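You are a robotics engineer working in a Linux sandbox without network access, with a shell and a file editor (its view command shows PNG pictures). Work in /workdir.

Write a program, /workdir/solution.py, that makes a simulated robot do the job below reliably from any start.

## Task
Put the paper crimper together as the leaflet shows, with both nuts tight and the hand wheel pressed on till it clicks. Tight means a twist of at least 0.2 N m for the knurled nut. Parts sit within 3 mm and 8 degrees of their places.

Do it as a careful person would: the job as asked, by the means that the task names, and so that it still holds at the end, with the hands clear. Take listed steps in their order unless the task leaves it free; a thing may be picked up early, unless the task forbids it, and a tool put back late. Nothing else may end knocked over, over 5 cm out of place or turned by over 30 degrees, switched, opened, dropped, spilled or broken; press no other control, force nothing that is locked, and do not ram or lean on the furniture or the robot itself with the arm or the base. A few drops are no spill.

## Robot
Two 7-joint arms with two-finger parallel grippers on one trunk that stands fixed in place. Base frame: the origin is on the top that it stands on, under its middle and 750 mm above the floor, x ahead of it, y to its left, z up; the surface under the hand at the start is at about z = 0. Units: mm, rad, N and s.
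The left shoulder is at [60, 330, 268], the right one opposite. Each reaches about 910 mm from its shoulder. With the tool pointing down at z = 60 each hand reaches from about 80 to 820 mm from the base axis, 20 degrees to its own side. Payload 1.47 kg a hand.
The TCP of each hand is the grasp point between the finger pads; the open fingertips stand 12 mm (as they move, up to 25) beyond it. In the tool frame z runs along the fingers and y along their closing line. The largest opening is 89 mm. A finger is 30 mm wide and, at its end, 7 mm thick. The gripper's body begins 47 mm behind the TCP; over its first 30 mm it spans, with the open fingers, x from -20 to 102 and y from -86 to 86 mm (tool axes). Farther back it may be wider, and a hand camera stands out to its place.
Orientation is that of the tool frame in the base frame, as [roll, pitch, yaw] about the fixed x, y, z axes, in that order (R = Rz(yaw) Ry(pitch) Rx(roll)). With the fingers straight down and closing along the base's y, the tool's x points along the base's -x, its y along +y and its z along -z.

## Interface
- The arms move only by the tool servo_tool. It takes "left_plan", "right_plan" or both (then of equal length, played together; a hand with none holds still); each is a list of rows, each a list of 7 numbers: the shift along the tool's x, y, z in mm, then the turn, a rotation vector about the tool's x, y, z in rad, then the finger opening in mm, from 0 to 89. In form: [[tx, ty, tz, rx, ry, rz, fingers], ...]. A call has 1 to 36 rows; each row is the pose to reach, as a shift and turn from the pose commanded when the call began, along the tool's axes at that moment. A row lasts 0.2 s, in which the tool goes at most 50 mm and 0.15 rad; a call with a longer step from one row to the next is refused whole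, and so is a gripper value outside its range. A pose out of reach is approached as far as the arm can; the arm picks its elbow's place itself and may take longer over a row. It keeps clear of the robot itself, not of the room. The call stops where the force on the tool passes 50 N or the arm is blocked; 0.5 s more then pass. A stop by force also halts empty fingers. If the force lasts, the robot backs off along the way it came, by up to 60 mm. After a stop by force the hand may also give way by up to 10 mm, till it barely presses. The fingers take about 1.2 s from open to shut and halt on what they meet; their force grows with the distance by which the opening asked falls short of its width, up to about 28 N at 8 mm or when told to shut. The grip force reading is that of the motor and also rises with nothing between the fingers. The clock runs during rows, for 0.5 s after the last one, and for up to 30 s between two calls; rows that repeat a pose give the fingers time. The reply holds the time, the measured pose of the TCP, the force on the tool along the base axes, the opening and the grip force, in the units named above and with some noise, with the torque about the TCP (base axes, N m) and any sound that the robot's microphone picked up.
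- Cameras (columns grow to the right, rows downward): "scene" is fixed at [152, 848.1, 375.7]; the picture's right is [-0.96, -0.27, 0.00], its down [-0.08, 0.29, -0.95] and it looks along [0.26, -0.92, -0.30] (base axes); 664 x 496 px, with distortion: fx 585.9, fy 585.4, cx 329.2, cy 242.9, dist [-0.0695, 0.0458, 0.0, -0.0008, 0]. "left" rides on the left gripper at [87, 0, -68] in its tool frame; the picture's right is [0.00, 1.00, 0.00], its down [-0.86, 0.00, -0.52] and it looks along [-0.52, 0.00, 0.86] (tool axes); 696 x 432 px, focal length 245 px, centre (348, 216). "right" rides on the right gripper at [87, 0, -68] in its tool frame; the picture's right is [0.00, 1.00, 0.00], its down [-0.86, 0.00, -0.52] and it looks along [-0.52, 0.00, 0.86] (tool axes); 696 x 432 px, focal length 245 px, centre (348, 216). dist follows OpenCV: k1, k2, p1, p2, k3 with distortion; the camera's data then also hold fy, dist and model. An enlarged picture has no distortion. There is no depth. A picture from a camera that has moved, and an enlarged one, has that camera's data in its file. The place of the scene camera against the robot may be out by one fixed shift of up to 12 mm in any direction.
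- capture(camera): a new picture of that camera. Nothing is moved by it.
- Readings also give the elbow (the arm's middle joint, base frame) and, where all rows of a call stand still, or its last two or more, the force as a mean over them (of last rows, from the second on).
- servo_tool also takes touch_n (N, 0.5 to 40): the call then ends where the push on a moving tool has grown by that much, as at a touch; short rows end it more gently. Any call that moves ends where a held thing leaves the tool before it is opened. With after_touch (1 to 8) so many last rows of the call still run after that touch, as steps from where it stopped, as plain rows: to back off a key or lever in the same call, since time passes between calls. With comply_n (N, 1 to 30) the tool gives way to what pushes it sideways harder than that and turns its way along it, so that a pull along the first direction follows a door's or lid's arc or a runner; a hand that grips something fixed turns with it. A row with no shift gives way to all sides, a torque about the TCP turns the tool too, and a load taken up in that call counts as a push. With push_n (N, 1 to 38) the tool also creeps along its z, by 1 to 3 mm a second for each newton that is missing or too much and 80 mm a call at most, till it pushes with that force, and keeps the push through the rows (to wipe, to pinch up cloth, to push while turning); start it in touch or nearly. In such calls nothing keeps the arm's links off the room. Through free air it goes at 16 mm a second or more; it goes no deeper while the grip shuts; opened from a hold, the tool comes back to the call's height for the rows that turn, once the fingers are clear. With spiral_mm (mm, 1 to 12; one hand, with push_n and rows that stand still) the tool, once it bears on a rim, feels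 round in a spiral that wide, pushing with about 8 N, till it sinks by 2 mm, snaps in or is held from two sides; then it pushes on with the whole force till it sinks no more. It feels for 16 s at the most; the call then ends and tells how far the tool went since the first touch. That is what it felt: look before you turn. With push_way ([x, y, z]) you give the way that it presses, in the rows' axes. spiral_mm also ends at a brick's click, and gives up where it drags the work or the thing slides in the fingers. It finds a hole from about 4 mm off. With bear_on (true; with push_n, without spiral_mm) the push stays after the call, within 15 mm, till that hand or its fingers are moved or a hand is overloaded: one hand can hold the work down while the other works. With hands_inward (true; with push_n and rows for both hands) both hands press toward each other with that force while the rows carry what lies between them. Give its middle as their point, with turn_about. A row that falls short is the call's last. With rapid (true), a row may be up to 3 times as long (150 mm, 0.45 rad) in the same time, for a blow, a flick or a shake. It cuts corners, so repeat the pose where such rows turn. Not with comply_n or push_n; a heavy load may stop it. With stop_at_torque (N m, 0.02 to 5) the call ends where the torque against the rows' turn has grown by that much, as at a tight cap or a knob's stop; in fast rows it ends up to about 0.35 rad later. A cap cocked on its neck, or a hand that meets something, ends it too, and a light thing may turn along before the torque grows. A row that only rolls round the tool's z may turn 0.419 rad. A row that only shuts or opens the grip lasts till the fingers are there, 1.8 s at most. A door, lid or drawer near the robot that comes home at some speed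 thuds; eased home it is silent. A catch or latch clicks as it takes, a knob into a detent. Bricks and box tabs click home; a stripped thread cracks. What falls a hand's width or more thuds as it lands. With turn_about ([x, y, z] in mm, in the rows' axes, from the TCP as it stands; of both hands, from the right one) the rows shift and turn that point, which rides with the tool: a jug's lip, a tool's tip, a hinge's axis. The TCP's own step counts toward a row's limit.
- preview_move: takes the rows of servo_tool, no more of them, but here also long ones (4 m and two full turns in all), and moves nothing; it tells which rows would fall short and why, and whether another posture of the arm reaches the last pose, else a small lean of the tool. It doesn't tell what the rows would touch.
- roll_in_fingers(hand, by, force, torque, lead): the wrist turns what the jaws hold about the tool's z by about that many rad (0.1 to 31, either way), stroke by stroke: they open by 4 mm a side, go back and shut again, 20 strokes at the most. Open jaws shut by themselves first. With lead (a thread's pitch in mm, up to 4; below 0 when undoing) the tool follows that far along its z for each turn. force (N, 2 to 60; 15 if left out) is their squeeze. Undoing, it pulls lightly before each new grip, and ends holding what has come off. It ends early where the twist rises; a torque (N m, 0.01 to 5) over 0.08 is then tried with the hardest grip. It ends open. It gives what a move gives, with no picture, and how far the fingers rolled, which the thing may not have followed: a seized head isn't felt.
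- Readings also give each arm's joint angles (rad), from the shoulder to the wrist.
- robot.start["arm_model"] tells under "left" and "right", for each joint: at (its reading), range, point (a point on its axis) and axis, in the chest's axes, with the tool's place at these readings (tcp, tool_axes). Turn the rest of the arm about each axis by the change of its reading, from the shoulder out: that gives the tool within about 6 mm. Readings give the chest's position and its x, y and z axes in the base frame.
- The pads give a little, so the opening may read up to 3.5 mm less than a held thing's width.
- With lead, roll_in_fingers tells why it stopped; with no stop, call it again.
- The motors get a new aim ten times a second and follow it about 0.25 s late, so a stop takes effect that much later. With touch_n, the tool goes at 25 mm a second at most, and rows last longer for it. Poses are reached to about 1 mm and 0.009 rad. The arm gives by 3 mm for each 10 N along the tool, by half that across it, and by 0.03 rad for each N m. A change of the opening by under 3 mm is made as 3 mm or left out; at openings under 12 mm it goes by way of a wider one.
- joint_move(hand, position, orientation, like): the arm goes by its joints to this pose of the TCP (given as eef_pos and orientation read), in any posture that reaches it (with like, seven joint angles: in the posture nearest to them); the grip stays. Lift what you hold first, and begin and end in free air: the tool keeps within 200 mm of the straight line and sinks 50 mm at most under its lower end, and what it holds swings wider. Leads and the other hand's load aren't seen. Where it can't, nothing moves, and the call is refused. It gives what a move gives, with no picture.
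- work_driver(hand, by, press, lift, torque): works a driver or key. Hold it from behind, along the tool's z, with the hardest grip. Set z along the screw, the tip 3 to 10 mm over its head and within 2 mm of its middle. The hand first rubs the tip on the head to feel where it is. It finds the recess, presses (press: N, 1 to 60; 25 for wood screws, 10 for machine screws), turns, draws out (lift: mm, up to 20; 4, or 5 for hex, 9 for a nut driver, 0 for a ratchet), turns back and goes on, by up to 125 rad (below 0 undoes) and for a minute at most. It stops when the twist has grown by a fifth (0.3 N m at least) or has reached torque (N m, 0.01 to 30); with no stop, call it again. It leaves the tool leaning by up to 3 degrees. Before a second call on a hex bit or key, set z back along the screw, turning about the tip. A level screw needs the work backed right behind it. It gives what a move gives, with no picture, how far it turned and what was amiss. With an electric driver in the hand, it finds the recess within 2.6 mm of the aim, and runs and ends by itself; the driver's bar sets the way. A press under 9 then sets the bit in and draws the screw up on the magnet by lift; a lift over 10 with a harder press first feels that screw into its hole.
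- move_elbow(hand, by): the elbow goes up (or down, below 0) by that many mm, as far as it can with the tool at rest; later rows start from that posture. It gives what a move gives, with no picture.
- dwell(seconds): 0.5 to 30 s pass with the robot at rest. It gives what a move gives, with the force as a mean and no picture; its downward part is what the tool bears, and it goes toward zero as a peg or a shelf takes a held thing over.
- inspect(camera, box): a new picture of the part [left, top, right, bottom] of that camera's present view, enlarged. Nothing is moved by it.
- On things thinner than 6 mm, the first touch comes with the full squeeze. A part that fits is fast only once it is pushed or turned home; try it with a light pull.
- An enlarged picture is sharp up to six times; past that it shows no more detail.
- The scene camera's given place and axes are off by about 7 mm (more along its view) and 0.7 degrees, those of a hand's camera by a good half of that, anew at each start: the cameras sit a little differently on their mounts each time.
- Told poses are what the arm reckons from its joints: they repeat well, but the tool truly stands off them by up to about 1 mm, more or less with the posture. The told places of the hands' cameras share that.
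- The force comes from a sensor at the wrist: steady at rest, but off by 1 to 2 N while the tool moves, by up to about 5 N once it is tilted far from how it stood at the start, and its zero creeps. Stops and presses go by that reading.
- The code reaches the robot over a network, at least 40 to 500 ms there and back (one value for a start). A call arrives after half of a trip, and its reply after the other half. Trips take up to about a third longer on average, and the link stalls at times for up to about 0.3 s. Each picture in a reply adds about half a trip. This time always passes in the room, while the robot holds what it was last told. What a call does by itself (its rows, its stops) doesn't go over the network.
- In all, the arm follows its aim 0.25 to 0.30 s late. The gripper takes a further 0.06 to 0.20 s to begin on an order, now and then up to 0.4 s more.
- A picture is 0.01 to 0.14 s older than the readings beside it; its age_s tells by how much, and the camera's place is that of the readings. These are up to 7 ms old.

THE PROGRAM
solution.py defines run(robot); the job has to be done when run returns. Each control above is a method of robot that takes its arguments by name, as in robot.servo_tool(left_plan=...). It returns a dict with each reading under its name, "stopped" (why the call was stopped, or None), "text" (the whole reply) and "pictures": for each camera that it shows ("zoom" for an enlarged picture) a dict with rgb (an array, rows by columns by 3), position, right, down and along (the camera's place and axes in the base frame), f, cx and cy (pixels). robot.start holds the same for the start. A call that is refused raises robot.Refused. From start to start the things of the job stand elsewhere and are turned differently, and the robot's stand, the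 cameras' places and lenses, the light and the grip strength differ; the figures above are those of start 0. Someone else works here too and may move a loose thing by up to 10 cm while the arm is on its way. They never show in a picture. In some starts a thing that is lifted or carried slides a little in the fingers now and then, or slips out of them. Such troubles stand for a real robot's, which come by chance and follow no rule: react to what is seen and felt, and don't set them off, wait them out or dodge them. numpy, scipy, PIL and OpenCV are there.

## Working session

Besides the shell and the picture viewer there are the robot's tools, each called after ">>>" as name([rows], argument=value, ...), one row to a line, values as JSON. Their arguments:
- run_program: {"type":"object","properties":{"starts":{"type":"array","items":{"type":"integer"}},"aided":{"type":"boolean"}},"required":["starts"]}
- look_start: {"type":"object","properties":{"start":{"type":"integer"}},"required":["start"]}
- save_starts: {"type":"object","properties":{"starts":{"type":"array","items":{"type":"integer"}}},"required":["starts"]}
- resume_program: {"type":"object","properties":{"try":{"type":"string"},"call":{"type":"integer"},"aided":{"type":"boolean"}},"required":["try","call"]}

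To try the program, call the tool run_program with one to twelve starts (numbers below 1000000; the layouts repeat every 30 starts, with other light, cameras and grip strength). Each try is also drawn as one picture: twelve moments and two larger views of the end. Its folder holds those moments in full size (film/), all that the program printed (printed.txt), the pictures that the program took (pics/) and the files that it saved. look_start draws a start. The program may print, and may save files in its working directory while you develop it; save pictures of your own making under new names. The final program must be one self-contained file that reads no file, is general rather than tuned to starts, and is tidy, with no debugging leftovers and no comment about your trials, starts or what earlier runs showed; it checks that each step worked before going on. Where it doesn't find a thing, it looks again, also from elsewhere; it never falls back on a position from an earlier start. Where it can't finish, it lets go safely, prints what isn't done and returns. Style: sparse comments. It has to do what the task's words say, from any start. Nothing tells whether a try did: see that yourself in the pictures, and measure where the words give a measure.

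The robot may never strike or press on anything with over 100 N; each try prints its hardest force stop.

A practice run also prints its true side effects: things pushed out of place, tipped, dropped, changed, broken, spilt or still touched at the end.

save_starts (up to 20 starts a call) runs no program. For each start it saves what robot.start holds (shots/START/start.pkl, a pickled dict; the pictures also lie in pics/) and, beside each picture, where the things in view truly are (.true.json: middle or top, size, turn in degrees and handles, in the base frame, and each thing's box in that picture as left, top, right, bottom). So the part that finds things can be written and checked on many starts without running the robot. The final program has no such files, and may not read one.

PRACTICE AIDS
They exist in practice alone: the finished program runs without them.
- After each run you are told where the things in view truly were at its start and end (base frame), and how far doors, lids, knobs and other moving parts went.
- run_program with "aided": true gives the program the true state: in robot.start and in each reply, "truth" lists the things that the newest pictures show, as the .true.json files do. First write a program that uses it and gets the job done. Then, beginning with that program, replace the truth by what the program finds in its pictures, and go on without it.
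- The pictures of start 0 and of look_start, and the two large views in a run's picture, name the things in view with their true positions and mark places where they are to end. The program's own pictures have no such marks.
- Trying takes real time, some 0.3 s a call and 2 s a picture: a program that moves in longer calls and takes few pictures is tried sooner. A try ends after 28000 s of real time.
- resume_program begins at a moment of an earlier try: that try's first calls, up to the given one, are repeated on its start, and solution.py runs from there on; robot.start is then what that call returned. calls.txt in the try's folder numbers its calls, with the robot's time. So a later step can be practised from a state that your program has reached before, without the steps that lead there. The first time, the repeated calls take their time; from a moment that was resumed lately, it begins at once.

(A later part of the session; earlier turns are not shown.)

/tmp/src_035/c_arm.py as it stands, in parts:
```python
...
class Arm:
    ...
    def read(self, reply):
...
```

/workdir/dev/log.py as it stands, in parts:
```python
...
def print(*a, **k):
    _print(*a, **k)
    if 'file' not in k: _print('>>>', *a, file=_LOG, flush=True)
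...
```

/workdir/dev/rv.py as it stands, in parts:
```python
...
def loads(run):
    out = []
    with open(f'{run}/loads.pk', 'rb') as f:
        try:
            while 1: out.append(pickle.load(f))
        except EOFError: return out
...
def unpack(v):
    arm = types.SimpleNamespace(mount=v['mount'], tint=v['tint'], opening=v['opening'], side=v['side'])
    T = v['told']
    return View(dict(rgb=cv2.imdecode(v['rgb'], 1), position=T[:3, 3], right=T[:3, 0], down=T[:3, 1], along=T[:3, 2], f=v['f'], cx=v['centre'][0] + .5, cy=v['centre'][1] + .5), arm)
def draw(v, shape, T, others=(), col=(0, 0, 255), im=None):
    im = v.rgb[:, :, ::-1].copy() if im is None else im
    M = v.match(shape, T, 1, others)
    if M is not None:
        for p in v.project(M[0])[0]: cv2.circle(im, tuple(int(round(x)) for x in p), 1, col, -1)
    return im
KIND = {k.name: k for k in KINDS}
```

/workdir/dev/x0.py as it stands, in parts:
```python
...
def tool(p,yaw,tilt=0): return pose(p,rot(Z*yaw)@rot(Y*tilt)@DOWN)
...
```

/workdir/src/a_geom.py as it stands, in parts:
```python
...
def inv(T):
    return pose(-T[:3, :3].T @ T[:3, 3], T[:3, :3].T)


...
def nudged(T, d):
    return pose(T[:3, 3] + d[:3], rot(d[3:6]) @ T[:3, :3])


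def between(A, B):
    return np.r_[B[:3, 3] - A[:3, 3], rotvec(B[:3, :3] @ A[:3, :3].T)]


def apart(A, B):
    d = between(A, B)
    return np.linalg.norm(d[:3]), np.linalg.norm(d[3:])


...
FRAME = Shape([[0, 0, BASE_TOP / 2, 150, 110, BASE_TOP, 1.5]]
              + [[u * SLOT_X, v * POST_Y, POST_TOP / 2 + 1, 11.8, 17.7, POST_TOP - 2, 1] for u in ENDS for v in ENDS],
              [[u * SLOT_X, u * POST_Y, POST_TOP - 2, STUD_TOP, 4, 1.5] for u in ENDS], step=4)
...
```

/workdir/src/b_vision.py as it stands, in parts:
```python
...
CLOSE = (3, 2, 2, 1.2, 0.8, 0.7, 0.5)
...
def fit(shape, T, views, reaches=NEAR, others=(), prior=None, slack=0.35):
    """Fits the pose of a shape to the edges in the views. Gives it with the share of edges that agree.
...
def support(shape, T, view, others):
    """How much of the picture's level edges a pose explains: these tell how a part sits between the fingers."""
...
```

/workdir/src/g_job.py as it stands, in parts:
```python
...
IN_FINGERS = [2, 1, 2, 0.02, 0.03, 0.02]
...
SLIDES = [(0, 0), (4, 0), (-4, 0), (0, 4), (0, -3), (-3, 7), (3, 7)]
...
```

```bash
cd /workdir && grep -E 'locate nut|plan |picked|>>>' runs/033_start69/log.txt | tail -42 | cut -c1-150; head -5 runs/033_start69/printed.txt | cut -c1-200
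```

```text
#1774 3774s plan right c2.4 w26 g13 0>0 [ 320.  -156.    18.5]
#1782 3801s picked ov 0.71 0.61 op 26.8 held [-0.3  0.  -0.1] F [ 1.3 -1.4  0. ]
#1798 3826s locate nut [ 320. -156.] -> [ 320.5 -156.5   17.4][ 68. 167.  -0.] up [-0.  0. -1.] 0.54 3
#1798 3826s plan right c2.3 w26 g13 0>0 [ 320.  -156.    18.5]
#1806 3851s picked ov 0.72 0.60 op 26.8 held [0.4 0.  0.1] F [ 1.4 -1.4 -0.4]
>>> nut: it does not come to lie handily
#1822 3877s locate nut [ 320. -156.] -> [ 320.5 -156.2   17.4][104. 147.  -0.] up [-0. -0. -1.] 0.53 3
#1822 3877s plan right c2.3 w26 g13 0>0 [ 320.  -156.    18.5]
#1830 3904s picked ov 0.72 0.60 op 26.4 held [-0.1  0.  -0.1] F [ 1.5 -1.1 -0.4]
#1846 3928s locate nut [ 320. -156.] -> [ 321.  -156.2   17.4][ 73. 164.  -0.] up [-0. -0. -1.] 0.54 3
#1846 3928s plan right c2.4 w26 g13 0>0 [ 320.  -156.    18.5]
#1854 3952s picked ov 0.71 0.58 op 26.8 held [-0.3  0.   0.4] F [ 1.7 -1.2 -0.3]
#1870 3981s locate nut [ 320. -156.] -> [ 320.8 -156.3   17. ][ 33. 177.  -0.] up [-0. -0. -1.] 0.53 3
#1870 3981s plan right c2.4 w26 g13 0>0 [ 320.  -156.    18.5]
#1878 4004s picked ov 0.72 0.53 op 26.4 held [-0.4  0.   0.4] F [ 1.3 -0.9 -0.3]
#1894 4034s locate nut [ 320. -156.] -> [ 321.  -156.6   17.3][ 25. 178.  -0.] up [-0.  0. -1.] 0.54 3
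#1894 4034s plan right c2.4 w26 g13 0>0 [ 320.  -156.    18.5]
#1902 4057s picked ov 0.71 0.60 op 26.0 held [ 0.2  0.  -0.3] F [ 1.2 -1.  -0.5]
#1918 4085s locate nut [ 320. -156.] -> [ 320.6 -156.6   16.9][ 15. 179.  -0.] up [-0. -0. -1.] 0.53 3
#1918 4085s plan right c2.4 w26 g13 0>0 [ 320.  -156.    18.5]
#1926 4112s picked ov 0.71 0.63 op 26.8 held [0.3 0.  0.1] F [ 1.4 -1.1 -0.6]
>>> nut: it does not come to lie handily
#1942 4138s locate nut [ 320. -156.] -> [ 320.4 -156.7   17.4][ 86. 158.  -0.] up [-0. -0. -1.] 0.54 3
#1942 4138s plan right c2.3 w26 g13 0>0 [ 320.  -156.    18.5]
#1950 4164s picked ov 0.71 0.63 op 26.0 held [0.3 0.  0.2] F [ 1.5 -1.6 -0.1]
#1966 4190s locate nut [ 320. -156.] -> [ 320.3 -155.9   17.1][  6. 180.  -0.] up [-0. -0. -1.] 0.54 3
#1966 4190s plan right c2.4 w26 g13 0>0 [ 320.  -156.    18.5]
#1974 4216s picked ov 0.71 0.61 op 26.4 held [0.  0.  0.6] F [ 1.5 -1.6 -0.2]
#1990 4243s locate nut [ 320. -156.] -> [ 321.  -156.2   17.1][ 68. 167.  -0.] up [-0. -0. -1.] 0.53 3
#1990 4243s plan right c2.4 w26 g13 0>0 [ 320.  -156.    18.5]
#1998 4269s picked ov 0.72 0.60 op 26.4 held [-0.1  0.   0. ] F [ 1.4 -1.4 -0.6]
#2014 4294s locate nut [ 320. -156.] -> [ 320.2 -156.1   17.1][ 14. 179.  -0.] up [-0. -0. -1.] 0.53 3
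#2014 4294s plan right c2.4 w26 g13 0>0 [ 320.  -156.    18.5]
>>> nut: it slipped out of the fingers
#2077 4424s locate nut [ 354. -150.] -> [ 353.2 -147.4   20.3][-8. 53. 16.] up [-0.8  0.   0.6] 0.55 3
#2077 4424s plan right c1.5 w26 g13 8>45 seat
#2085 4447s picked ov 0.84 0.66 op 26.4 held [-0.4  0.  -0.4] F [ 1.6 -1.2 -0.3]
#2166 4659s plan left c2.8 w45 g13 60>33 seat
>>> hand wheel: it slipped out of the fingers
#2229 4792s plan left c3.1 w45 g13 60>33 seat
#2237 4818s picked ov 0.95 0.73 op 44.5 held [0.3 0.  0. ] F [ 0.5 -1.7  0.2]
>>> The crimper is together.
bearing block: the fingers did not close on it
nut: it slipped out of the fingers
nut: it does not come to lie handily
nut: it slipped out of the fingers
nut: it does not come to lie handily
```

```bash
cd /workdir && sed -n 1,84p runs/036_start90/log.txt | sed -E "s/\{'stopped': 'in row ([0-9]+)[^}]*\}/stop\1/" | cut -c1-170
```

```text
#46 78s survey [258.5 -33.5  -0.1][-0.  0.  8.] [array([0.6, 5.1, 0.5]), array([-0.3,  3.4, -4.9])] {'bea': [[304, -316], [284, -108]], 'pre': [[286, -252], [214, -420], 
#46 78s end 1
#55 90s locate bearing block [ 304. -316.] -> [ 302.5 -317.1   22. ][ 0. -0. 60.] up [0. 0. 1.] 0.72 3
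#55 90s plan right c2.4 w20 g13 15>15 seat
#63 110s picked ov 0.93 0.77 op 19.6 held [-0.4  0.  -0.4] F [ 0.  -0.2 -1.1]
#63 110s insert
#65 113s   load 0.87 [-0.  -0.  -0.1][-0.2 -0.1 -0.3] raw [ 0.  -0.  -0.2] net [-0.  -0.  -0.1]
#66 113s   frame 0.72 [-0.6 -0.2  0.1][-0.   0.1  0. ] n 475
#69 120s   load 0.87 [ 0.1  0.1 -0.1][-0.3 -0.1 -0.1] raw [ 0.4  0.1 -0.5] net [ 0.1  0.1 -0.2]
#70 120s   frame 0.67 [0.4 0.7 0.8][ 0.  -0.1  0.3] n 462
#72 128s   release [50.3 -0.2 54.8][-0.  0. -0.] F [ 0.2 -0.1 -0.7] lean 15
#77 140s frame 0.60 [ 0.5 -0.7 -1.3][ 0.  -0.  -0.3] n 505
#80 144s frame 0.65 [-0.6  0.2  0.1][-0.  -0.2  0. ] n 495
#81 144s SEATED bearing block ov 0.84 0.82 [ 0.3  0.2 -0.9] tilt 0.004 [0.82, 0.58]
#90 151s locate bearing block [ 284. -108.] -> [ 284.  -109.9   13. ][90. -9. -9.] up [ 0.  1. -0.] 0.74 3
#90 151s plan left c5.0 w20 g13 30>60 seat
#100 176s picked ov 0.93 0.78 op 19.6 held [-0.2  0.   0. ] F [ 0.4 -0.5 -0.6]
#100 176s insert
#102 181s   load 0.88 [-1.2 -0.  -1.2][ 0.3 -0.5 -0.4] raw [-1.1 -0.  -1.3] net [-1.2 -0.  -1.2]
#103 181s   frame 0.69 [1.  2.  1.3][ 0.4 -0.   0.4] n 272
#105 189s insert FAILED the left hand fell short 0.69
>>> bearing block: the left hand fell short
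#107 191s load 0.88 [ 0.1  0.  -0.1][ 0.   0.  -0.1] raw [-0.9 -0.  -1.5] net [-1.2 -0.  -1.2]
#107 191s set_down
#108 191s     REFUSED joint_move it found no way ther [ 282.5 -119.6  287.9]
#112 204s   release [ 13.5 -80.8  14.2][ 89. -15. -16.] F [ 0.2 -0.1  3. ] lean 30
#158 275s survey [258.6 -33.6   0. ][0. 0. 8.] [array([0.6, 5.1, 0.5]), array([-0.3,  3.4, -4.9])] {'bea': [[284, -110]], 'pre': [[286, -252], [214, -420], [22, 70]], 'dr
#167 285s locate bearing block [ 284. -110.] -> [ 283.8 -110.4   13. ][90. -9. -9.] up [-0.  1.  0.] 0.73 3
#167 285s plan left c5.3 w20 g13 45>45 seat
#177 310s picked ov 0.92 0.90 op 19.6 held [-0.5  0.   0.1] F [ 0.4 -0.8 -0.2]
#177 310s insert
#179 315s   load 0.94 [-0.1 -0.3 -0.3][-0.1  0.1 -0.3] raw [ 0.2 -0.3 -0.6] net [-0.1 -0.3 -0.3]
#180 315s   frame 0.70 [1.6 1.8 1.5][ 0.2 -0.3  0.3] n 154
#183 323s   load 0.91 [ 1.3 -0.5  0. ][-0.1  7.7 -0.5] raw [ 3.1 -0.8 -2. ] net [ 1.3 -0.8 -0.3]
#184 323s   frame 0.79 [-0.3 -0.5  0.9][-0.1 -0.1 -0.1] n 324
#186 328s     ! servo_tool stop11 [212.1 -59.1 123.4] F [ 3.1 -3.2 -4.2] op 19.6
#188 329s   load 0.92 [-0.1  0.   0.3][ 0.1 -0.1 -0.1] raw [ 2.6 -0.7 -1.3] net [ 1.2 -0.8  0.1]
#189 329s   frame 0.75 [-0.1  0.1  0.1][ 0.  -0.1 -0.3] n 297
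#191 333s     ! servo_tool stop7 [211.7 -58.9 124.3] F [ 1.3 -1.3 -0.7] op 19.6
#194 337s     ! servo_tool stop7 [211.8 -58.9 124.7] F [ 0.7 -0.5  0.5] op 19.6
#197 342s     ! servo_tool stop7 [211.8 -58.5 124. ] F [ 1.5 -4.1 -3.4] op 19.6
#200 346s     ! servo_tool stop7 [211.8 -58.5 124.3] F [ 3.1 -2.8 -1.3] op 19.6
#203 350s     ! servo_tool stop7 [212.7 -58.5 124.1] F [ 0.1 -1.   0.1] op 19.6
#206 355s     ! servo_tool stop7 [211.6 -58.5 124.4] F [ 1.4 -0.4 -0.3] op 19.6
#209 359s     ! servo_tool stop8 [211.9 -58.3 123.8] F [ 0.4 -3.6 -3.3] op 19.6
#212 364s     ! servo_tool stop8 [211.3 -58.4 123.7] F [ 2.8 -3.5 -3.4] op 19.6
#215 368s     ! servo_tool stop6 [212.3 -58.1 124.5] F [-0.7  0.  -0.6] op 19.6
#216 370s insert FAILED it does not go in 0.75
>>> bearing block: it does not go in
#218 371s load 0.93 [-0.5  0.5 -0. ][-0.3 -0.   0.3] raw [ 1.4 -0.2 -0.7] net [ 0.7 -0.2  0. ]
#218 371s set_down
#221 382s   release [ 13.6 -80.7  12.5][ 89. -15. -15.] F [0.4 0.  3.1] lean 37
#267 452s survey [258.  -32.9   0.1][-0.  0.  7.] [array([0.6, 5.1, 0.5]), array([-0.3,  3.4, -4.9])] {'bea': [[284, -110]], 'pre': [[286, -252], [214, -420], [22, 70]], 
#276 463s locate bearing block [ 284. -110.] -> [ 283.4 -111.2   13. ][ 90. -10. -10.] up [0. 1. 0.] 0.75 3
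#276 463s plan left c5.3 w20 g13 45>45 seat
#286 490s picked ov 0.9 0.91 op 19.6 held [-0.5  0.  -0.2] F [ 0.7 -1.  -0.3]
#286 490s insert
#288 494s   load 0.93 [-0.2 -0.3 -0.4][-0.1  0.1 -0.3] raw [ 0.  -0.3 -0.6] net [-0.2 -0.3 -0.4]
#289 494s   frame 0.62 [1.6 1.3 1.1][-0.  -0.2  0.4] n 130
#292 502s   load 0.90 [ 1.3 -0.5  0. ][-0.1  7.9 -0.6] raw [ 3.  -0.8 -2.1] net [ 1.1 -0.8 -0.4]
#293 502s   frame 0.77 [-0.4  0.1  1.2][ 0.1 -0.1 -0.1] n 325
#295 507s     ! servo_tool stop10 [211.5 -57.8 124.2] F [ 1.7 -5.1 -2.2] op 19.6
#297 508s   load 0.92 [ 0.3 -0.   0.1][-0.   0.3 -0.3] raw [ 3.4 -0.8 -2.2] net [ 1.4 -0.8 -0.3]
#298 508s   frame 0.76 [-0.  -0.2  0.2][ 0.  -0.  -0.2] n 297
#300 512s     ! servo_tool stop4 [211.3 -57.9 129.4] F [ 2.  -5.3 -1.3] op 19.6
#303 517s     ! servo_tool stop10 [211.2 -57.6 123.2] F [ 1.1 -1.4 -4.3] op 19.6
#306 521s     ! servo_tool stop4 [211.  -57.5 130.7] F [ 1.2 -1.1  0.4] op 19.6
#309 526s     ! servo_tool stop10 [211.1 -57.7 123.4] F [ 3.  -2.5 -3.3] op 19.6
#312 530s     ! servo_tool stop7 [212.  -57.4 124.1] F [ 0.5 -1.3  0.3] op 19.6
#315 534s     ! servo_tool stop7 [211.  -57.4 124.4] F [ 1.6 -0.7  0. ] op 19.6
#318 539s     ! servo_tool stop7 [211.2 -57.3 124.2] F [ 0.9 -3.9 -4. ] op 19.6
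#321 543s     ! servo_tool stop5 [210.7 -56.3 131.4] F [ 2.3 -2.8  1. ] op 19.6
#324 548s     ! servo_tool stop10 [211.9 -57.1 123.8] F [ 1.1 -1.3 -4.3] op 19.6
#325 550s insert FAILED it does not go in 0.76
>>> bearing block: it does not go in
#327 551s load 0.93 [-0.2  0.3 -0.3][ 0.2 -0.6 -0.1] raw [ 3.3 -0.5 -2.5] net [ 1.2 -0.5 -0.5]
#327 551s set_down
#330 562s     ! servo_tool stop15 [ 282.9 -119.6   33.3] F [ 0.8 -0.8  0.9] op 19.6
#331 564s   release [ 14.5 -81.9  13.1][ 89. -15. -15.] F [ 0.3 -0.4  2.9] lean 37
#377 633s survey [257.6 -32.6  -0. ][0. 0. 7.] [array([0.6, 5.1, 0.5]), array([-0.3,  3.4, -4.9])] {'bea': [[284, -110]], 'pre': [[286, -252], [214, -420], [22, 68]], 'dr
#386 643s locate bearing block [ 284. -110.] -> [ 283.5 -112.1   13. ][ 90. -11. -11.] up [ 0.  1. -0.] 0.76 3
#386 643s plan left c5.3 w20 g13 45>45 seat
#396 669s picked ov 0.95 0.91 op 19.6 held [-0.4  0.  -0.3] F [ 1.  -0.7 -0.4]
#396 669s insert
```

```bash
cd /workdir/runs/036_start90 && sed -n 85,100p log.txt | sed -E "s/\{'stopped': 'in row ([0-9]+)[^}]*\}/stop\1/" | cut -c1-170; python -c "
import cv2,numpy as np
ims=[cv2.imread(f) for f in ['v0179_load.jpg','v0183_load.jpg','v0180_frame.jpg','v0184_frame.jpg']]
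cv2.imwrite('/tmp/a.jpg',np.vstack([np.hstack(ims[:2]),np.hstack(ims[2:])]))"; sed -n 176,188p calls.txt | cut -c1-200
```

```text
#398 674s   load 0.95 [-0.4 -0.2 -0.7][-0.1  0.2 -0.2] raw [-0.2 -0.2 -0.9] net [-0.4 -0.2 -0.7]
#399 674s   frame 0.70 [1.9 2.1 1.6][ 0.2 -0.3  0.3] n 164
#402 682s   load 0.90 [ 0.2 -0.3 -0.1][-0.5  0.1 -0.3] raw [ 0.4 -0.6 -1.3] net [-0.2 -0.6 -0.8]
#403 682s   frame 0.76 [-0.6 -0.8  0.8][-0.1 -0.1 -0.2] n 327
#405 690s   release [-50.1   0.2  38.8][   0.   -0. -180.] F [ 0.7 -1.2 -0.5] lean 45
#410 699s frame 0.67 [-1.7  1.8 -1.2][0.1 0.2 0.3] n 485
#413 703s frame 0.66 [ 1.9  0.4 -1. ][-0.  -0.  -0.1] n 522
#414 703s SEATED bearing block ov 0.73 0.81 [-0.6 -0.  -1.3] tilt 0.007 [0.81, 0.41]
#423 712s locate drive roller [190. 304.] -> [191.9 305.2  24.3][ 71.  68. -71.] up [-1.  0. -0.] 0.57 3
#423 712s locate top roller [282. 308.] -> [281.8 302.5  24.3][ 71.  68. -71.] up [-1.  0. -0.] 0.38 3
#423 712s plan left c3.5 w29 g7 20>0 seat
#431 735s picked ov 0.87 0.61 op 28.4 held [-0.3  0.  -0.4] F [ 0.2 -0.4 -0.6]
#431 735s insert
#433 739s   load 0.70 [ 0.6 -0.2 -0. ][ 0.   0.  -0.4] raw [ 1.3 -0.2 -0.8] net [ 0.6 -0.2 -0. ]
#434 739s   frame 0.72 [-1.2 -0.1  0.8][ 0.1 -0.   0. ] n 399
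#437 747s   load 0.73 [-0.1  0.  -0.3][ 0.   0.5 -0. ] raw [ 1.3 -0.2 -1.2] net [ 0.5 -0.2 -0.3]
176 310.3 s servo_tool
177 314.9 s joint_move
178 315.0 s inspect
179 315.5 s inspect
180 320.6 s servo_tool
181 323.0 s servo_tool
182 323.1 s inspect
183 323.7 s inspect
184 325.1 s servo_tool
185 327.8 s servo_tool
186 329.1 s servo_tool
187 329.2 s inspect
188 329.7 s inspect
```

View /tmp/a.jpg

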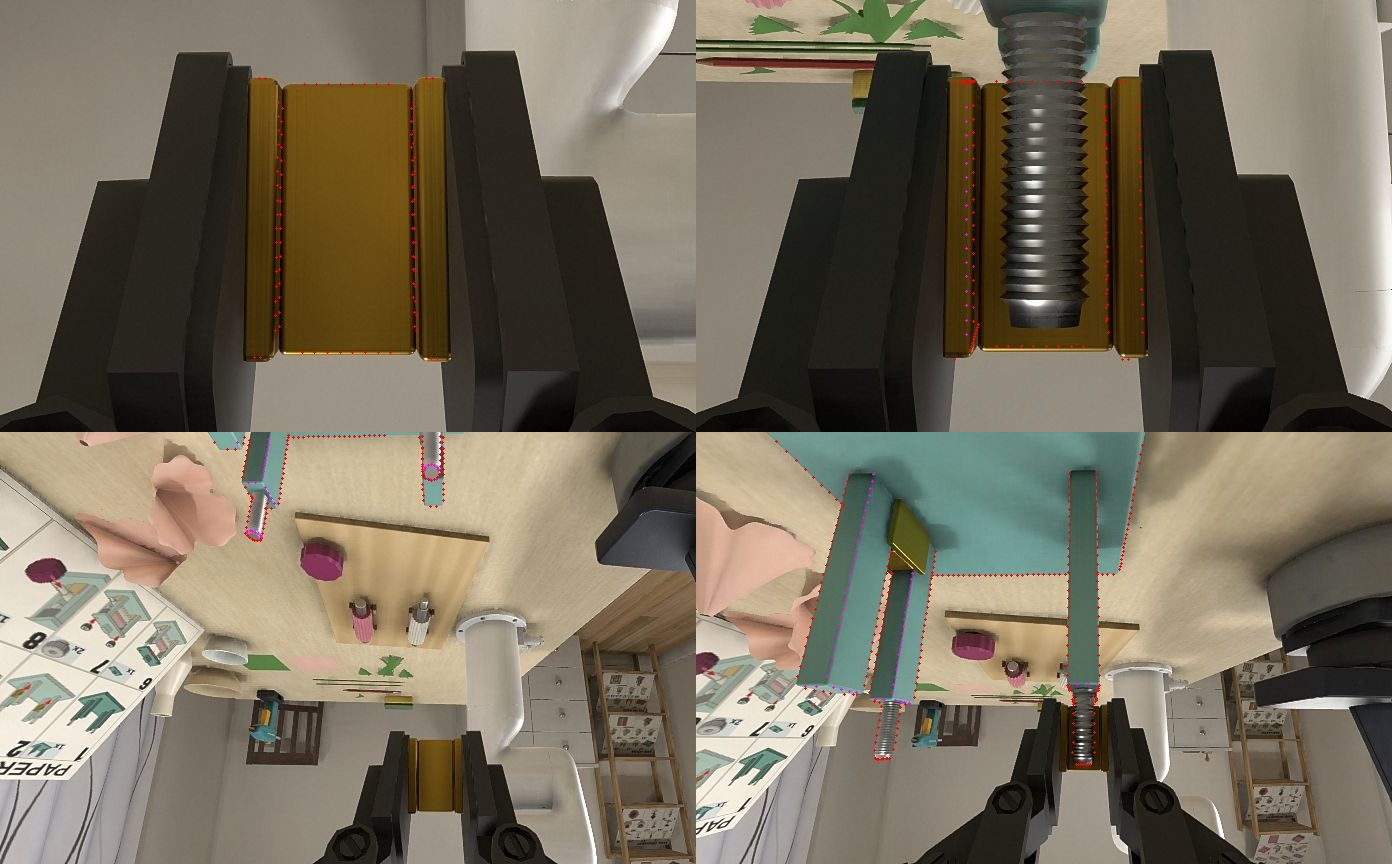

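```bash
cd /workdir && cat src/b_vision.py; ls dev; cat dev/rv.py | head -40
```

```text
# ---------------------------------------------------------------- fitting shapes to pictures

OPPONENT = np.array([[0.33, 0.34, 0.33], [0.9, -0.9, 0], [0.35, 0.35, -0.7]])
COARSE = (8, 8, 5, 5, 3, 3, 2, 1.2, 0.8)
NEAR = (4, 3, 2, 2, 1.2, 0.8)
CLOSE = (3, 2, 2, 1.2, 0.8, 0.7, 0.5)
FINE = (1.5, 1, 0.7, 0.5)
UNSEEN, TABLE, BOARD, TEAL, BRASS, BLACK, STEEL, PINK, MAGENTA, OTHER = range(10)
CELL, CORNER, GRID = 2.0, np.array([-60.0, -680.0]), (360, 680)


class View:
    """One picture of a hand's camera."""

    def __init__(self, picture, arm):
        u, _, v = np.linalg.svd(np.c_[picture["right"], picture["down"], picture["along"]])
        self.arm, self.told = arm, pose(picture["position"], u @ v)
        self.tool = self.told @ inv(CAMERA)
        self.fingers = Shape([*finger_boxes(arm.opening), BODY_BOXES[0]], step=50)
        self.f, self.centre = picture["f"], np.array([picture["cx"], picture["cy"]]) - 0.5
        self.rgb = picture["rgb"]
        self.size = np.array(self.rgb.shape[1::-1])

    @property
    def T(self):
        return self.told @ self.arm.mount

    @property
    def eye(self):
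        return self.T[:3, 3]

    def carry(self, T):
        self.told, self.tool = T @ self.told, T @ self.tool

    @cached_property
    def tones(self):
        return cv2.GaussianBlur(cv2.transform(self.rgb.astype(np.float32), OPPONENT), (0, 0), 0.8)

    def hues(self):
        r, g, b = cv2.split(np.log(cv2.GaussianBlur(self.rgb.astype(np.float32), (0, 0), 0.8) + 6))
        return np.dstack([r - g, g - b, g])

    @cached_property
    def colours(self):
        """A colour class for each pixel, judged against the table's own tint."""
        red, yellow, light = (self.hues() - self.arm.tint).transpose(2, 0, 1)
        wooden = (yellow > -0.045) & (yellow < 0.27) & (np.abs(red - 0.5 * yellow) < 0.06) & (light > -1)
        grey = (np.abs(red) < 0.16) & (np.abs(yellow + 0.1) < 0.2)
        rules = {BOARD: wooden & (yellow > 0.065), TABLE: wooden, TEAL: (red < -0.22) & (yellow < 0.1),
                 BRASS: (yellow > 0.4) & (red > -0.15), BLACK: grey & (light < -0.8),
                 STEEL: grey & (yellow < -0.045) & (red < 0.03), MAGENTA: (red > 0.3) & (yellow < -0.36),
                 PINK: (red > 0.26) & (yellow < -0.15)}
        classes = np.select(list(rules.values()), list(rules), OTHER).astype(np.uint8)
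        classes[self.silhouette(self.fingers, self.tool, 2.5) > 0] = UNSEEN
        v, u = np.ogrid[:self.size[1], :self.size[0]]
        u, v = (u - self.centre[0]) / self.f, (v - self.centre[1]) / self.f
        classes[(v > 0.58) | (self.T[2, 0] * u + self.T[2, 1] * v + self.T[2, 2] > -0.2)] = UNSEEN
        return classes

    def silhouette(self, shape, T, grow=0.0):
        mask = np.zeros(self.rgb.shape[:2], np.uint8)
        for solid in shape.solids:
            uv, q = self.project(apply(T, solid + grow * np.sign(solid - solid.mean(0))))
            if q[:, 2].min() > 5:
                cv2.fillConvexPoly(mask, cv2.convexHull(np.round(uv * 4).astype(np.int32)), 1, shift=2)
        return mask

    def from_above(self, z):
        """The colour classes laid onto the table's grid, as if everything were at height z."""
        K = np.array([[self.f, 0, self.centre[0]], [0, self.f, self.centre[1]], [0, 0, 1]])
        H = K @ self.T[:3, :3].T @ np.c_[CELL * Y, CELL * X, np.r_[CORNER, z] - self.eye]
        return cv2.warpPerspective(self.colours, H, GRID[::-1], flags=cv2.INTER_NEAREST | cv2.WARP_INVERSE_MAP)

    def project(self, points):
        q = (points - self.eye) @ self.T[:3, :3]
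        return self.centre + self.f * q[..., :2] / np.maximum(q[..., 2:], 1), q

    def rays(self, pixels):
        return unit(np.c_[(pixels - self.centre) / self.f, np.ones(len(pixels))]) @ self.T[:3, :3].T

    def match(self, shape, T, reach, others=()):
        """For each visible edge point of the shape, the offset in mm to the best edge of the picture within reach."""
        eye = apply(inv(T), self.eye)
        points, facing, crease = shape.edges(eye)
        i = np.flatnonzero(facing)
        i = i[shape.cover(points[i], eye, -0.35) == 0]
        world = apply(T, points[i])
        uv, q = self.project(world)
        seen = (q[:, 2] > 20) & (uv > 3).all(1) & (uv < self.size - 4).all(1)
        seen &= cover([(self.fingers, self.tool), *others], world, self.eye, 0.6) == 0
        if seen.sum() < 8:
            return None
        i, world, uv, q = i[seen], world[seen], uv[seen], q[seen]
        t = unit(self.project(world + 0.1 * shape.t[i] @ T[:3, :3].T)[0] - uv)
        n = np.c_[-t[:, 1], t[:, 0]]
        span = int(np.clip(reach * self.f / q[:, 2].mean(), 3, 60))
        k = np.arange(-span - 2, span + 3)
        grid = uv[:, None, None] + k[:, None, None] * n[:, None, None] + np.c_[[-2, 0, 2]] * t[:, None, None]
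        profile = cv2.remap(self.tones, grid.astype(np.float32).reshape(len(i), -1, 2), None, cv2.INTER_LINEAR,
                            borderMode=cv2.BORDER_REPLICATE).reshape(len(i), len(k), 3, 3).sum(2) / 3
        g = np.linalg.norm(profile[:, 2:] - profile[:, :-2], axis=2) / 2
        peak = g[:, 1:-1] * ((g[:, 1:-1] >= g[:, :-2]) & (g[:, 1:-1] > g[:, 2:])) * 60 / (profile[:, 2:-2, 0] + 30)
        j = (peak / (peak + 4) * np.exp(-0.5 * (k[2:-2] / (0.7 * span)) ** 2)).argmax(1)
        row = np.arange(len(j))
        a, b, c = g[row, j], g[row, j + 1], g[row, j + 2]
        offset = j - span + np.clip(0.5 * (a - c) / np.minimum(a - 2 * b + c, -1e-6), -0.5, 0.5)
        strength = peak[row, j] ** 2 / (peak[row, j] ** 2 + 4)
        way = np.c_[n, -(n * q[:, :2]).sum(1) / q[:, 2]] @ self.T[:3, :3].T
        return world, way, offset * q[:, 2] / self.f, strength, np.where(crease[i], 0.25, 1.0)


def robust_step(J, r, w, reach, stiffness, pull):
    x = np.zeros(J.shape[1])
    for scale in (1, 0.5, 0.3):
        u = w / (1 + ((r - J @ x) / (scale * reach)) ** 2) ** 2
        x = np.linalg.solve((J.T * u) @ J + stiffness, (J.T * u) @ r + pull)
    return x


def fit(shape, T, views, reaches=NEAR, others=(), prior=None, slack=0.35):
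    """Fits the pose of a shape to the edges in the views. Gives it with the share of edges that agree.
    prior: a pose, the axes to judge in, and the expected error along and about each of them."""
    for reach in reaches:
        found = [m for m in (view.match(shape, T, reach, others) for view in views) if m]
        if not found:
            return T, 0.0
        world, way, r, strength, weight = map(np.concatenate, zip(*found))
        J = np.c_[way, np.cross(world - T[:3, 3], way)]
        stiffness, pull = np.diag([0.01] * 3 + [0.03 * shape.radius ** 2] * 3), np.zeros(6)
        if prior:
            axes = np.kron(np.eye(2), prior[1])
            hold = axes @ np.diag(0.3 / np.square(prior[2])) @ axes.T
            stiffness, pull = stiffness + hold, hold @ between(T, prior[0])
        x = robust_step(J, r, strength * weight, reach, stiffness, pull)
        T = nudged(T, x)
    return T, float((strength * weight * np.exp(-0.5 * ((r - J @ x) / slack) ** 2)).sum() / weight.sum())


def support(shape, T, view, others):
    """How much of the picture's level edges a pose explains: these tell how a part sits between the fingers."""
    found = view.match(shape, T, 0.7, others)
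    if not found:
        return 0.0
    _, way, r, strength, weight = found
    crosswise = np.maximum(1 - (way @ view.T[:3, 0]) ** 2, 0) ** 2
    return (crosswise * np.sqrt(weight) * (strength * np.exp(-0.5 * (r / 0.35) ** 2) - 0.25)).sum()


def calibrate(arm, views, guess):
    """Finds the camera's true place on its mount from views of the frame, and gives the frame's pose."""
    hold = 0.3 / np.r_[np.inf, np.inf, 0.5, 0.003, 0.003, np.inf, 4, 4, 4, 0.01, 0.01, 0.01] ** 2
    results = []
    for yaw in (0, -0.07, 0.07):
        T, arm.mount = guess @ turn(Z * yaw), np.eye(4)
        for reach in (10, 8, 6, 5, 4, 3, 2, 2, 1.2, 0.8) * 2:
            rows = [np.zeros((0, 14))]
            for view in views:
                if found := view.match(FRAME, T, reach):
                    world, way, r, strength, weight = found
                    R = view.told[:3, :3]
                    rows.append(np.c_[way, np.cross(world - T[:3, 3], way), -way @ R,
                                      -np.cross(world - view.eye, way) @ R, r, strength * weight])
            rows = np.vstack(rows)
            error = np.r_[between(T, level(T)), -between(np.eye(4), arm.mount)]
            x = robust_step(rows[:, :12], rows[:, 12], rows[:, 13], reach, np.diag(hold + 1e-3), hold * error)
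            T, arm.mount = nudged(T, x[:6]), nudged(arm.mount, x[6:])
        results.append((fit(FRAME, T, views, FINE[-1:])[1], T, arm.mount))
    _, T, arm.mount = max(results, key=lambda result: result[0])
    return T
bott.py
cal.py
dbg.py
e1.py
e1_blocks.py
e1_bridge.py
e1_nut.py
e1_nut2.py
e1_rollers.py
e1_wheel.py
exp_ref.py
exp_travel.py
f1.py
f2.py
f3.py
f4.py
f5.py
frametest.py
g1.py
k0.py
k1.py
ld.py
lib0.py
loadtest.py
log.py
mk
mont.py
off.py
plantest.py
rollers.pk
rv.py
src_030
stats.py
sub.py
t1.py
t10.py
t11.py
t12.py
t13.py
t2.py
t3.py
t4.py
t5.py
t6.py
t7.py
t8.py
t9.py
v0.py
x0.py
x_twist.py
# loads the views of a run
import json, glob, pickle, types, os
src = ''.join(open(f).read() for f in sorted(glob.glob('/workdir/src/*.py'))); exec(src)
np.set_printoptions(precision=1, suppress=True, linewidth=200)
def loads(run):
    out = []
    with open(f'{run}/loads.pk', 'rb') as f:
        try:
            while 1: out.append(pickle.load(f))
        except EOFError: return out
def arms_of(run):
    A = {}
    for l in loads(run):
        v = l[2]; A[v['side']] = types.SimpleNamespace(mount=v['mount'], tint=v['tint'], opening=89, side=v['side'])
    return A
def wide(run, lo, hi, A):
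    V = []
    for p in sorted(glob.glob(f'{run}/pics/*.json')):
        n, side = os.path.basename(p)[:-5].split('_')
        if side in A and lo <= int(n) <= hi:
            j = json.load(open(p)); j['rgb'] = cv2.imread(p[:-4] + 'png')[:, :, ::-1].copy()
            for a, b in (('f', 'focal'), ): j.setdefault(a, j.get(b))
            v = View(j, A[side]); v.n = int(n); V.append(v)
    return V
def heat(h): return cv2.applyColorMap((np.sqrt(np.clip(h / 180, 0, 1)) * 255).astype(np.uint8), cv2.COLORMAP_TURBO)[::-1, ::-1]
PAL = np.array([[0,0,0],[120,180,220],[40,90,160],[160,160,0],[0,200,255],[60,60,60],[230,230,230],[180,150,255],[200,0,200],[0,160,0]], np.uint8)
def unpack(v):
    arm = types.SimpleNamespace(mount=v['mount'], tint=v['tint'], opening=v['opening'], side=v['side'])
    T = v['told']
    return View(dict(rgb=cv2.imdecode(v['rgb'], 1), position=T[:3, 3], right=T[:3, 0], down=T[:3, 1], along=T[:3, 2], f=v['f'], cx=v['centre'][0] + .5, cy=v['centre'][1] + .5), arm)
def draw(v, shape, T, others=(), col=(0, 0, 255), im=None):
    im = v.rgb[:, :, ::-1].copy() if im is None else im
    M = v.match(shape, T, 1, others)
    if M is not None:
        for p in v.project(M[0])[0]: cv2.circle(im, tuple(int(round(x)) for x in p), 1, col, -1)
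    return im
KIND = {k.name: k for k in KINDS}
```

```bash
cd /workdir && cat > dev/l2.py <<'E'
exec(open('dev/rv.py').read())
import sys
n=0
for run in sorted(glob.glob('runs/03[56]_*')):
    if not os.path.exists(run+'/loads.pk'): continue
    for l in loads(run):
        n+=1
        d=between(l[3],l[4])
        if np.linalg.norm(d[:3])>2.2 or np.linalg.norm(d[3:])>0.045:
            print(run[5:],l[0],l[1],d[:3],np.degrees(d[3:]))
print(n)
E
python dev/l2.py
```

```text
035_start60 111 bearing block [ 2.2 -0.1  1.8] [ 0.2 -8.6  0.3]
035_start60 145 drive roller [-0.8 -0.3  3. ] [ 0.  -3.1 -0.4]
035_start60 319 bridge plate [-3.3 -0.1  3.1] [ 0.5 -0.3 -0.8]
035_start69 279 bridge plate [-0.4 -0.   2.6] [ 0.1 -0.1  0. ]
035_start78 452 bridge plate [-1.   0.7 -3.6] [ 0.4 -8.   0.4]
035_start78 456 bridge plate [-5.7 -0.4  1.2] [ -0.4 -11.   -0.4]
035_start82 218 bearing block [0.4 0.1 2.3] [-0.1 -0.1  0.4]
035_start84 280 bridge plate [-2.6  0.2  6.6] [ 0.1 -0.2  0.2]
035_start84 315 nut [-2.7  0.2  1.6] [ 0.  -0.1  0.1]
035_start84 396 nut [1.4 0.2 6. ] [ 0.  -0.6  0. ]
035_start85 141 drive roller [-0.   0.2  2.9] [ 0.2  0.3 -0.3]
035_start85 208 pressure block [-0.5 -0.   4.5] [0.  0.3 0.1]
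035_start87 65 bearing block [0.9 0.1 2.7] [ 0.   0.3 -0. ]
036_start78 66 bearing block [1.3 0.  2.5] [-0.4  1.3  0.3]
036_start78 417 bridge plate [-2.1  0.6 -3.3] [ 0.1 -8.6  0. ]
036_start78 507 bridge plate [0.2 0.1 6.5] [ 0.1  0.4 -0. ]
036_start86 65 bearing block [-0.6  0.7 -2.1] [ 0.1 -0.1  0.1]
036_start87 367 bridge plate [1.7 0.1 4.2] [-0.1  1.   0.3]
036_start89 129 bearing block [ 0.6 -0.1  3.4] [ 0.   0.6 -0.1]
036_start90 183 bearing block [ 1.3 -0.5  0. ] [-0.1  7.7 -0.5]
036_start90 292 bearing block [ 1.3 -0.5  0. ] [-0.1  7.9 -0.6]
036_start91 124 bearing block [ 1.4 -0.1  0.7] [-0.2  2.7  0.2]
036_start91 204 bearing block [-1.5  0.   1.7] [ 0.2 -0.5 -0.4]
036_start91 452 bridge plate [-1.4 -0.   7.9] [-0.   0.3  0.2]
036_start91 689 hand wheel [-2.5  0.   0.9] [-0.1  0.8  0. ]
036_start92 444 nut [-4.3  0.1  4. ] [ 0.1  0.4 -0. ]
036_start96 387 nut [-2.8  0.3  2.2] [-0.1  0.5 -0.1]
522
```

```bash
cd /workdir && cat > dev/l3.py <<'E'
exec(open('dev/rv.py').read())
import sys
cases=[('035_start60',111),('035_start78',452),('035_start78',456),('036_start78',417),('036_start90',183),('036_start91',124),('036_start92',444),('036_start91',452)]
ims=[]
for run,n in cases:
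    l=next(l for l in loads('runs/'+run) if l[0]==n)
    kind=KIND[l[1]]; v=unpack(l[2]); T=v.tool@l[3]; axes=v.tool[:3,:3]
    others=[(FRAME,l[5])]+[(KIND[k].shape,l[5]@q) for k,q in l[6]]
    fits=[]
    for (x, z), angle in itertools.product(SLIDES, (0, -0.15, 0.15)):
        start = nudged(T, np.r_[axes @ [x, 0, z], axes[:, 1] * angle])
        found, score = fit(kind.shape, start, [v], CLOSE, others, (start, axes, IN_FINGERS))
        s=support(kind.shape, found, v, others)
        fits.append((s * (1 - np.dot(apart(found, T), [0.025, 1.5])), score, found,s,(x,z,angle)))
    print(run,n,l[1])
    for f in [fits[0]]+sorted(fits,key=lambda f:-f[0])[:3]:
        d=between(l[3],inv(v.tool)@f[2]); print('  ',f[4],f'{f[0]:.1f} sup {f[3]:.1f} sc {f[1]:.2f}',d[:3],np.degrees(d[3:]))
    im=draw(v,kind.shape,fits[0][2],others,(0,255,0)); im=draw(v,kind.shape,max(fits,key=lambda f:f[0])[2],others,(0,0,255),im)
    ims.append(cv2.resize(im,(696,432)))
cv2.imwrite('/tmp/a.jpg',np.vstack([np.hstack(ims[i:i+3]) for i in (0,3)]))
E
python dev/l3.py
```

```text
035_start60 111 bearing block
   (0, 0, 0) 0.0 sup 0.0 sc 0.00 [ 0. -0.  0.] [-0.  0.  0.]
   (4, 0, -0.15) 0.0 sup 0.0 sc 0.70 [4. 0. 0.] [-0.  -8.6  0. ]
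   (4, 0, 0) 0.0 sup 0.0 sc 0.75 [4. 0. 0.] [-0. -0.  0.]
   (4, 0, 0.15) 0.0 sup 0.0 sc 0.73 [4.  0.1 0. ] [-0.   8.6  0. ]
035_start78 452 bridge plate
   (0, 0, 0) 5.1 sup 5.5 sc 0.25 [-1.4  0.5 -1.1] [-0.2 -1.1  0. ]
   (-4, 0, 0.15) 5.3 sup 8.3 sc 0.28 [-5.4  0.4 -1.1] [ 0.2  8.5 -0.6]
   (0, 0, 0) 5.1 sup 5.5 sc 0.25 [-1.4  0.5 -1.1] [-0.2 -1.1  0. ]
   (0, -3, -0.15) 3.6 sup 5.8 sc 0.27 [ 1.2  0.5 -5.9] [ 0.3 -8.2  0.6]
035_start78 456 bridge plate
   (0, 0, 0) 2.5 sup 2.6 sc 0.26 [-0.3 -0.1 -0.2] [-0.3  1.  -0.1]
   (-4, 0, -0.15) 25.2 sup 42.4 sc 0.79 [-4.6 -0.5  0.2] [ -0.4 -11.   -0.4]
   (0, 0, -0.15) 24.9 sup 41.9 sc 0.79 [-4.6 -0.4  0.2] [ -0.3 -11.1  -0.3]
   (0, -3, -0.15) 24.8 sup 41.7 sc 0.79 [-4.6 -0.4  0.1] [ -0.3 -11.1  -0.3]
036_start78 417 bridge plate
   (0, 0, 0) 7.0 sup 7.9 sc 0.26 [-1.3  0.  -3.2] [ 0.  -1.2  0. ]
   (0, -3, -0.15) 9.6 sup 14.5 sc 0.31 [-0.7  0.6 -4.5] [ 0.1 -8.5 -0.1]
   (0, -3, 0) 8.6 sup 9.9 sc 0.28 [-1.  -0.2 -3.6] [ 0.1 -1.5  0.1]
   (0, -3, 0.15) 7.7 sup 11.2 sc 0.29 [ 1.1 -0.3 -4.6] [0.2 7.4 0.2]
036_start90 183 bearing block
   (0, 0, 0) 11.7 sup 12.1 sc 0.89 [-0.6 -0.2  0.6] [-0.4 -0.1  0. ]
   (0, -3, 0.15) 13.8 sup 19.5 sc 0.91 [ 3.  -0.5 -1.6] [-0.2  7.7 -0.5]
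   (0, -3, 0) 12.5 sup 12.7 sc 0.87 [ 0.1 -0.2 -0.1] [-0.5 -0.2 -0.1]
   (0, 0, 0) 11.7 sup 12.1 sc 0.89 [-0.6 -0.2  0.6] [-0.4 -0.1  0. ]
036_start91 124 bearing block
   (0, 0, 0) 28.9 sup 32.7 sc 0.48 [0.1 0.1 1.5] [-0.1  3.   0.1]
   (4, 0, 0) 42.7 sup 48.5 sc 0.63 [2.  0.2 0. ] [-0.3  2.7  0.2]
   (0, 4, 0) 38.1 sup 42.0 sc 0.57 [0.  0.  2.1] [-0.1  1.6  0. ]
   (4, 0, 0.15) 35.6 sup 44.4 sc 0.58 [ 3.2  0.4 -1.3] [-0.1  4.2  0.2]
036_start92 444 nut
   (0, 0, 0) 14.2 sup 14.4 sc 0.70 [-0.3  0.3  0.4] [ 0.1  0.2 -0.1]
   (0, 4, 0) 17.2 sup 19.0 sc 0.73 [-2.5  0.2  2.3] [-0.1  0.4  0.1]
   (4, 0, 0) 16.7 sup 17.9 sc 0.72 [ 1.7  0.4 -1.5] [-0.   0.3  0.1]
   (-3, 7, 0) 15.2 sup 18.0 sc 0.75 [-4.3  0.1  4. ] [-0.1  0.3  0.1]
036_start91 452 bridge plate
   (0, 0, 0) 16.5 sup 20.0 sc 0.80 [-0.4 -0.   6.5] [-0.1  0.4  0.2]
   (3, 7, 0) 17.1 sup 20.7 sc 0.81 [-0.4 -0.   6.7] [-0.1  0.3  0.2]
   (0, 4, 0) 17.0 sup 20.6 sc 0.81 [-0.4 -0.   6.6] [-0.1  0.3  0.2]
   (-3, 7, 0) 16.9 sup 20.6 sc 0.81 [-0.5 -0.   6.7] [-0.1  0.3  0.2]
```

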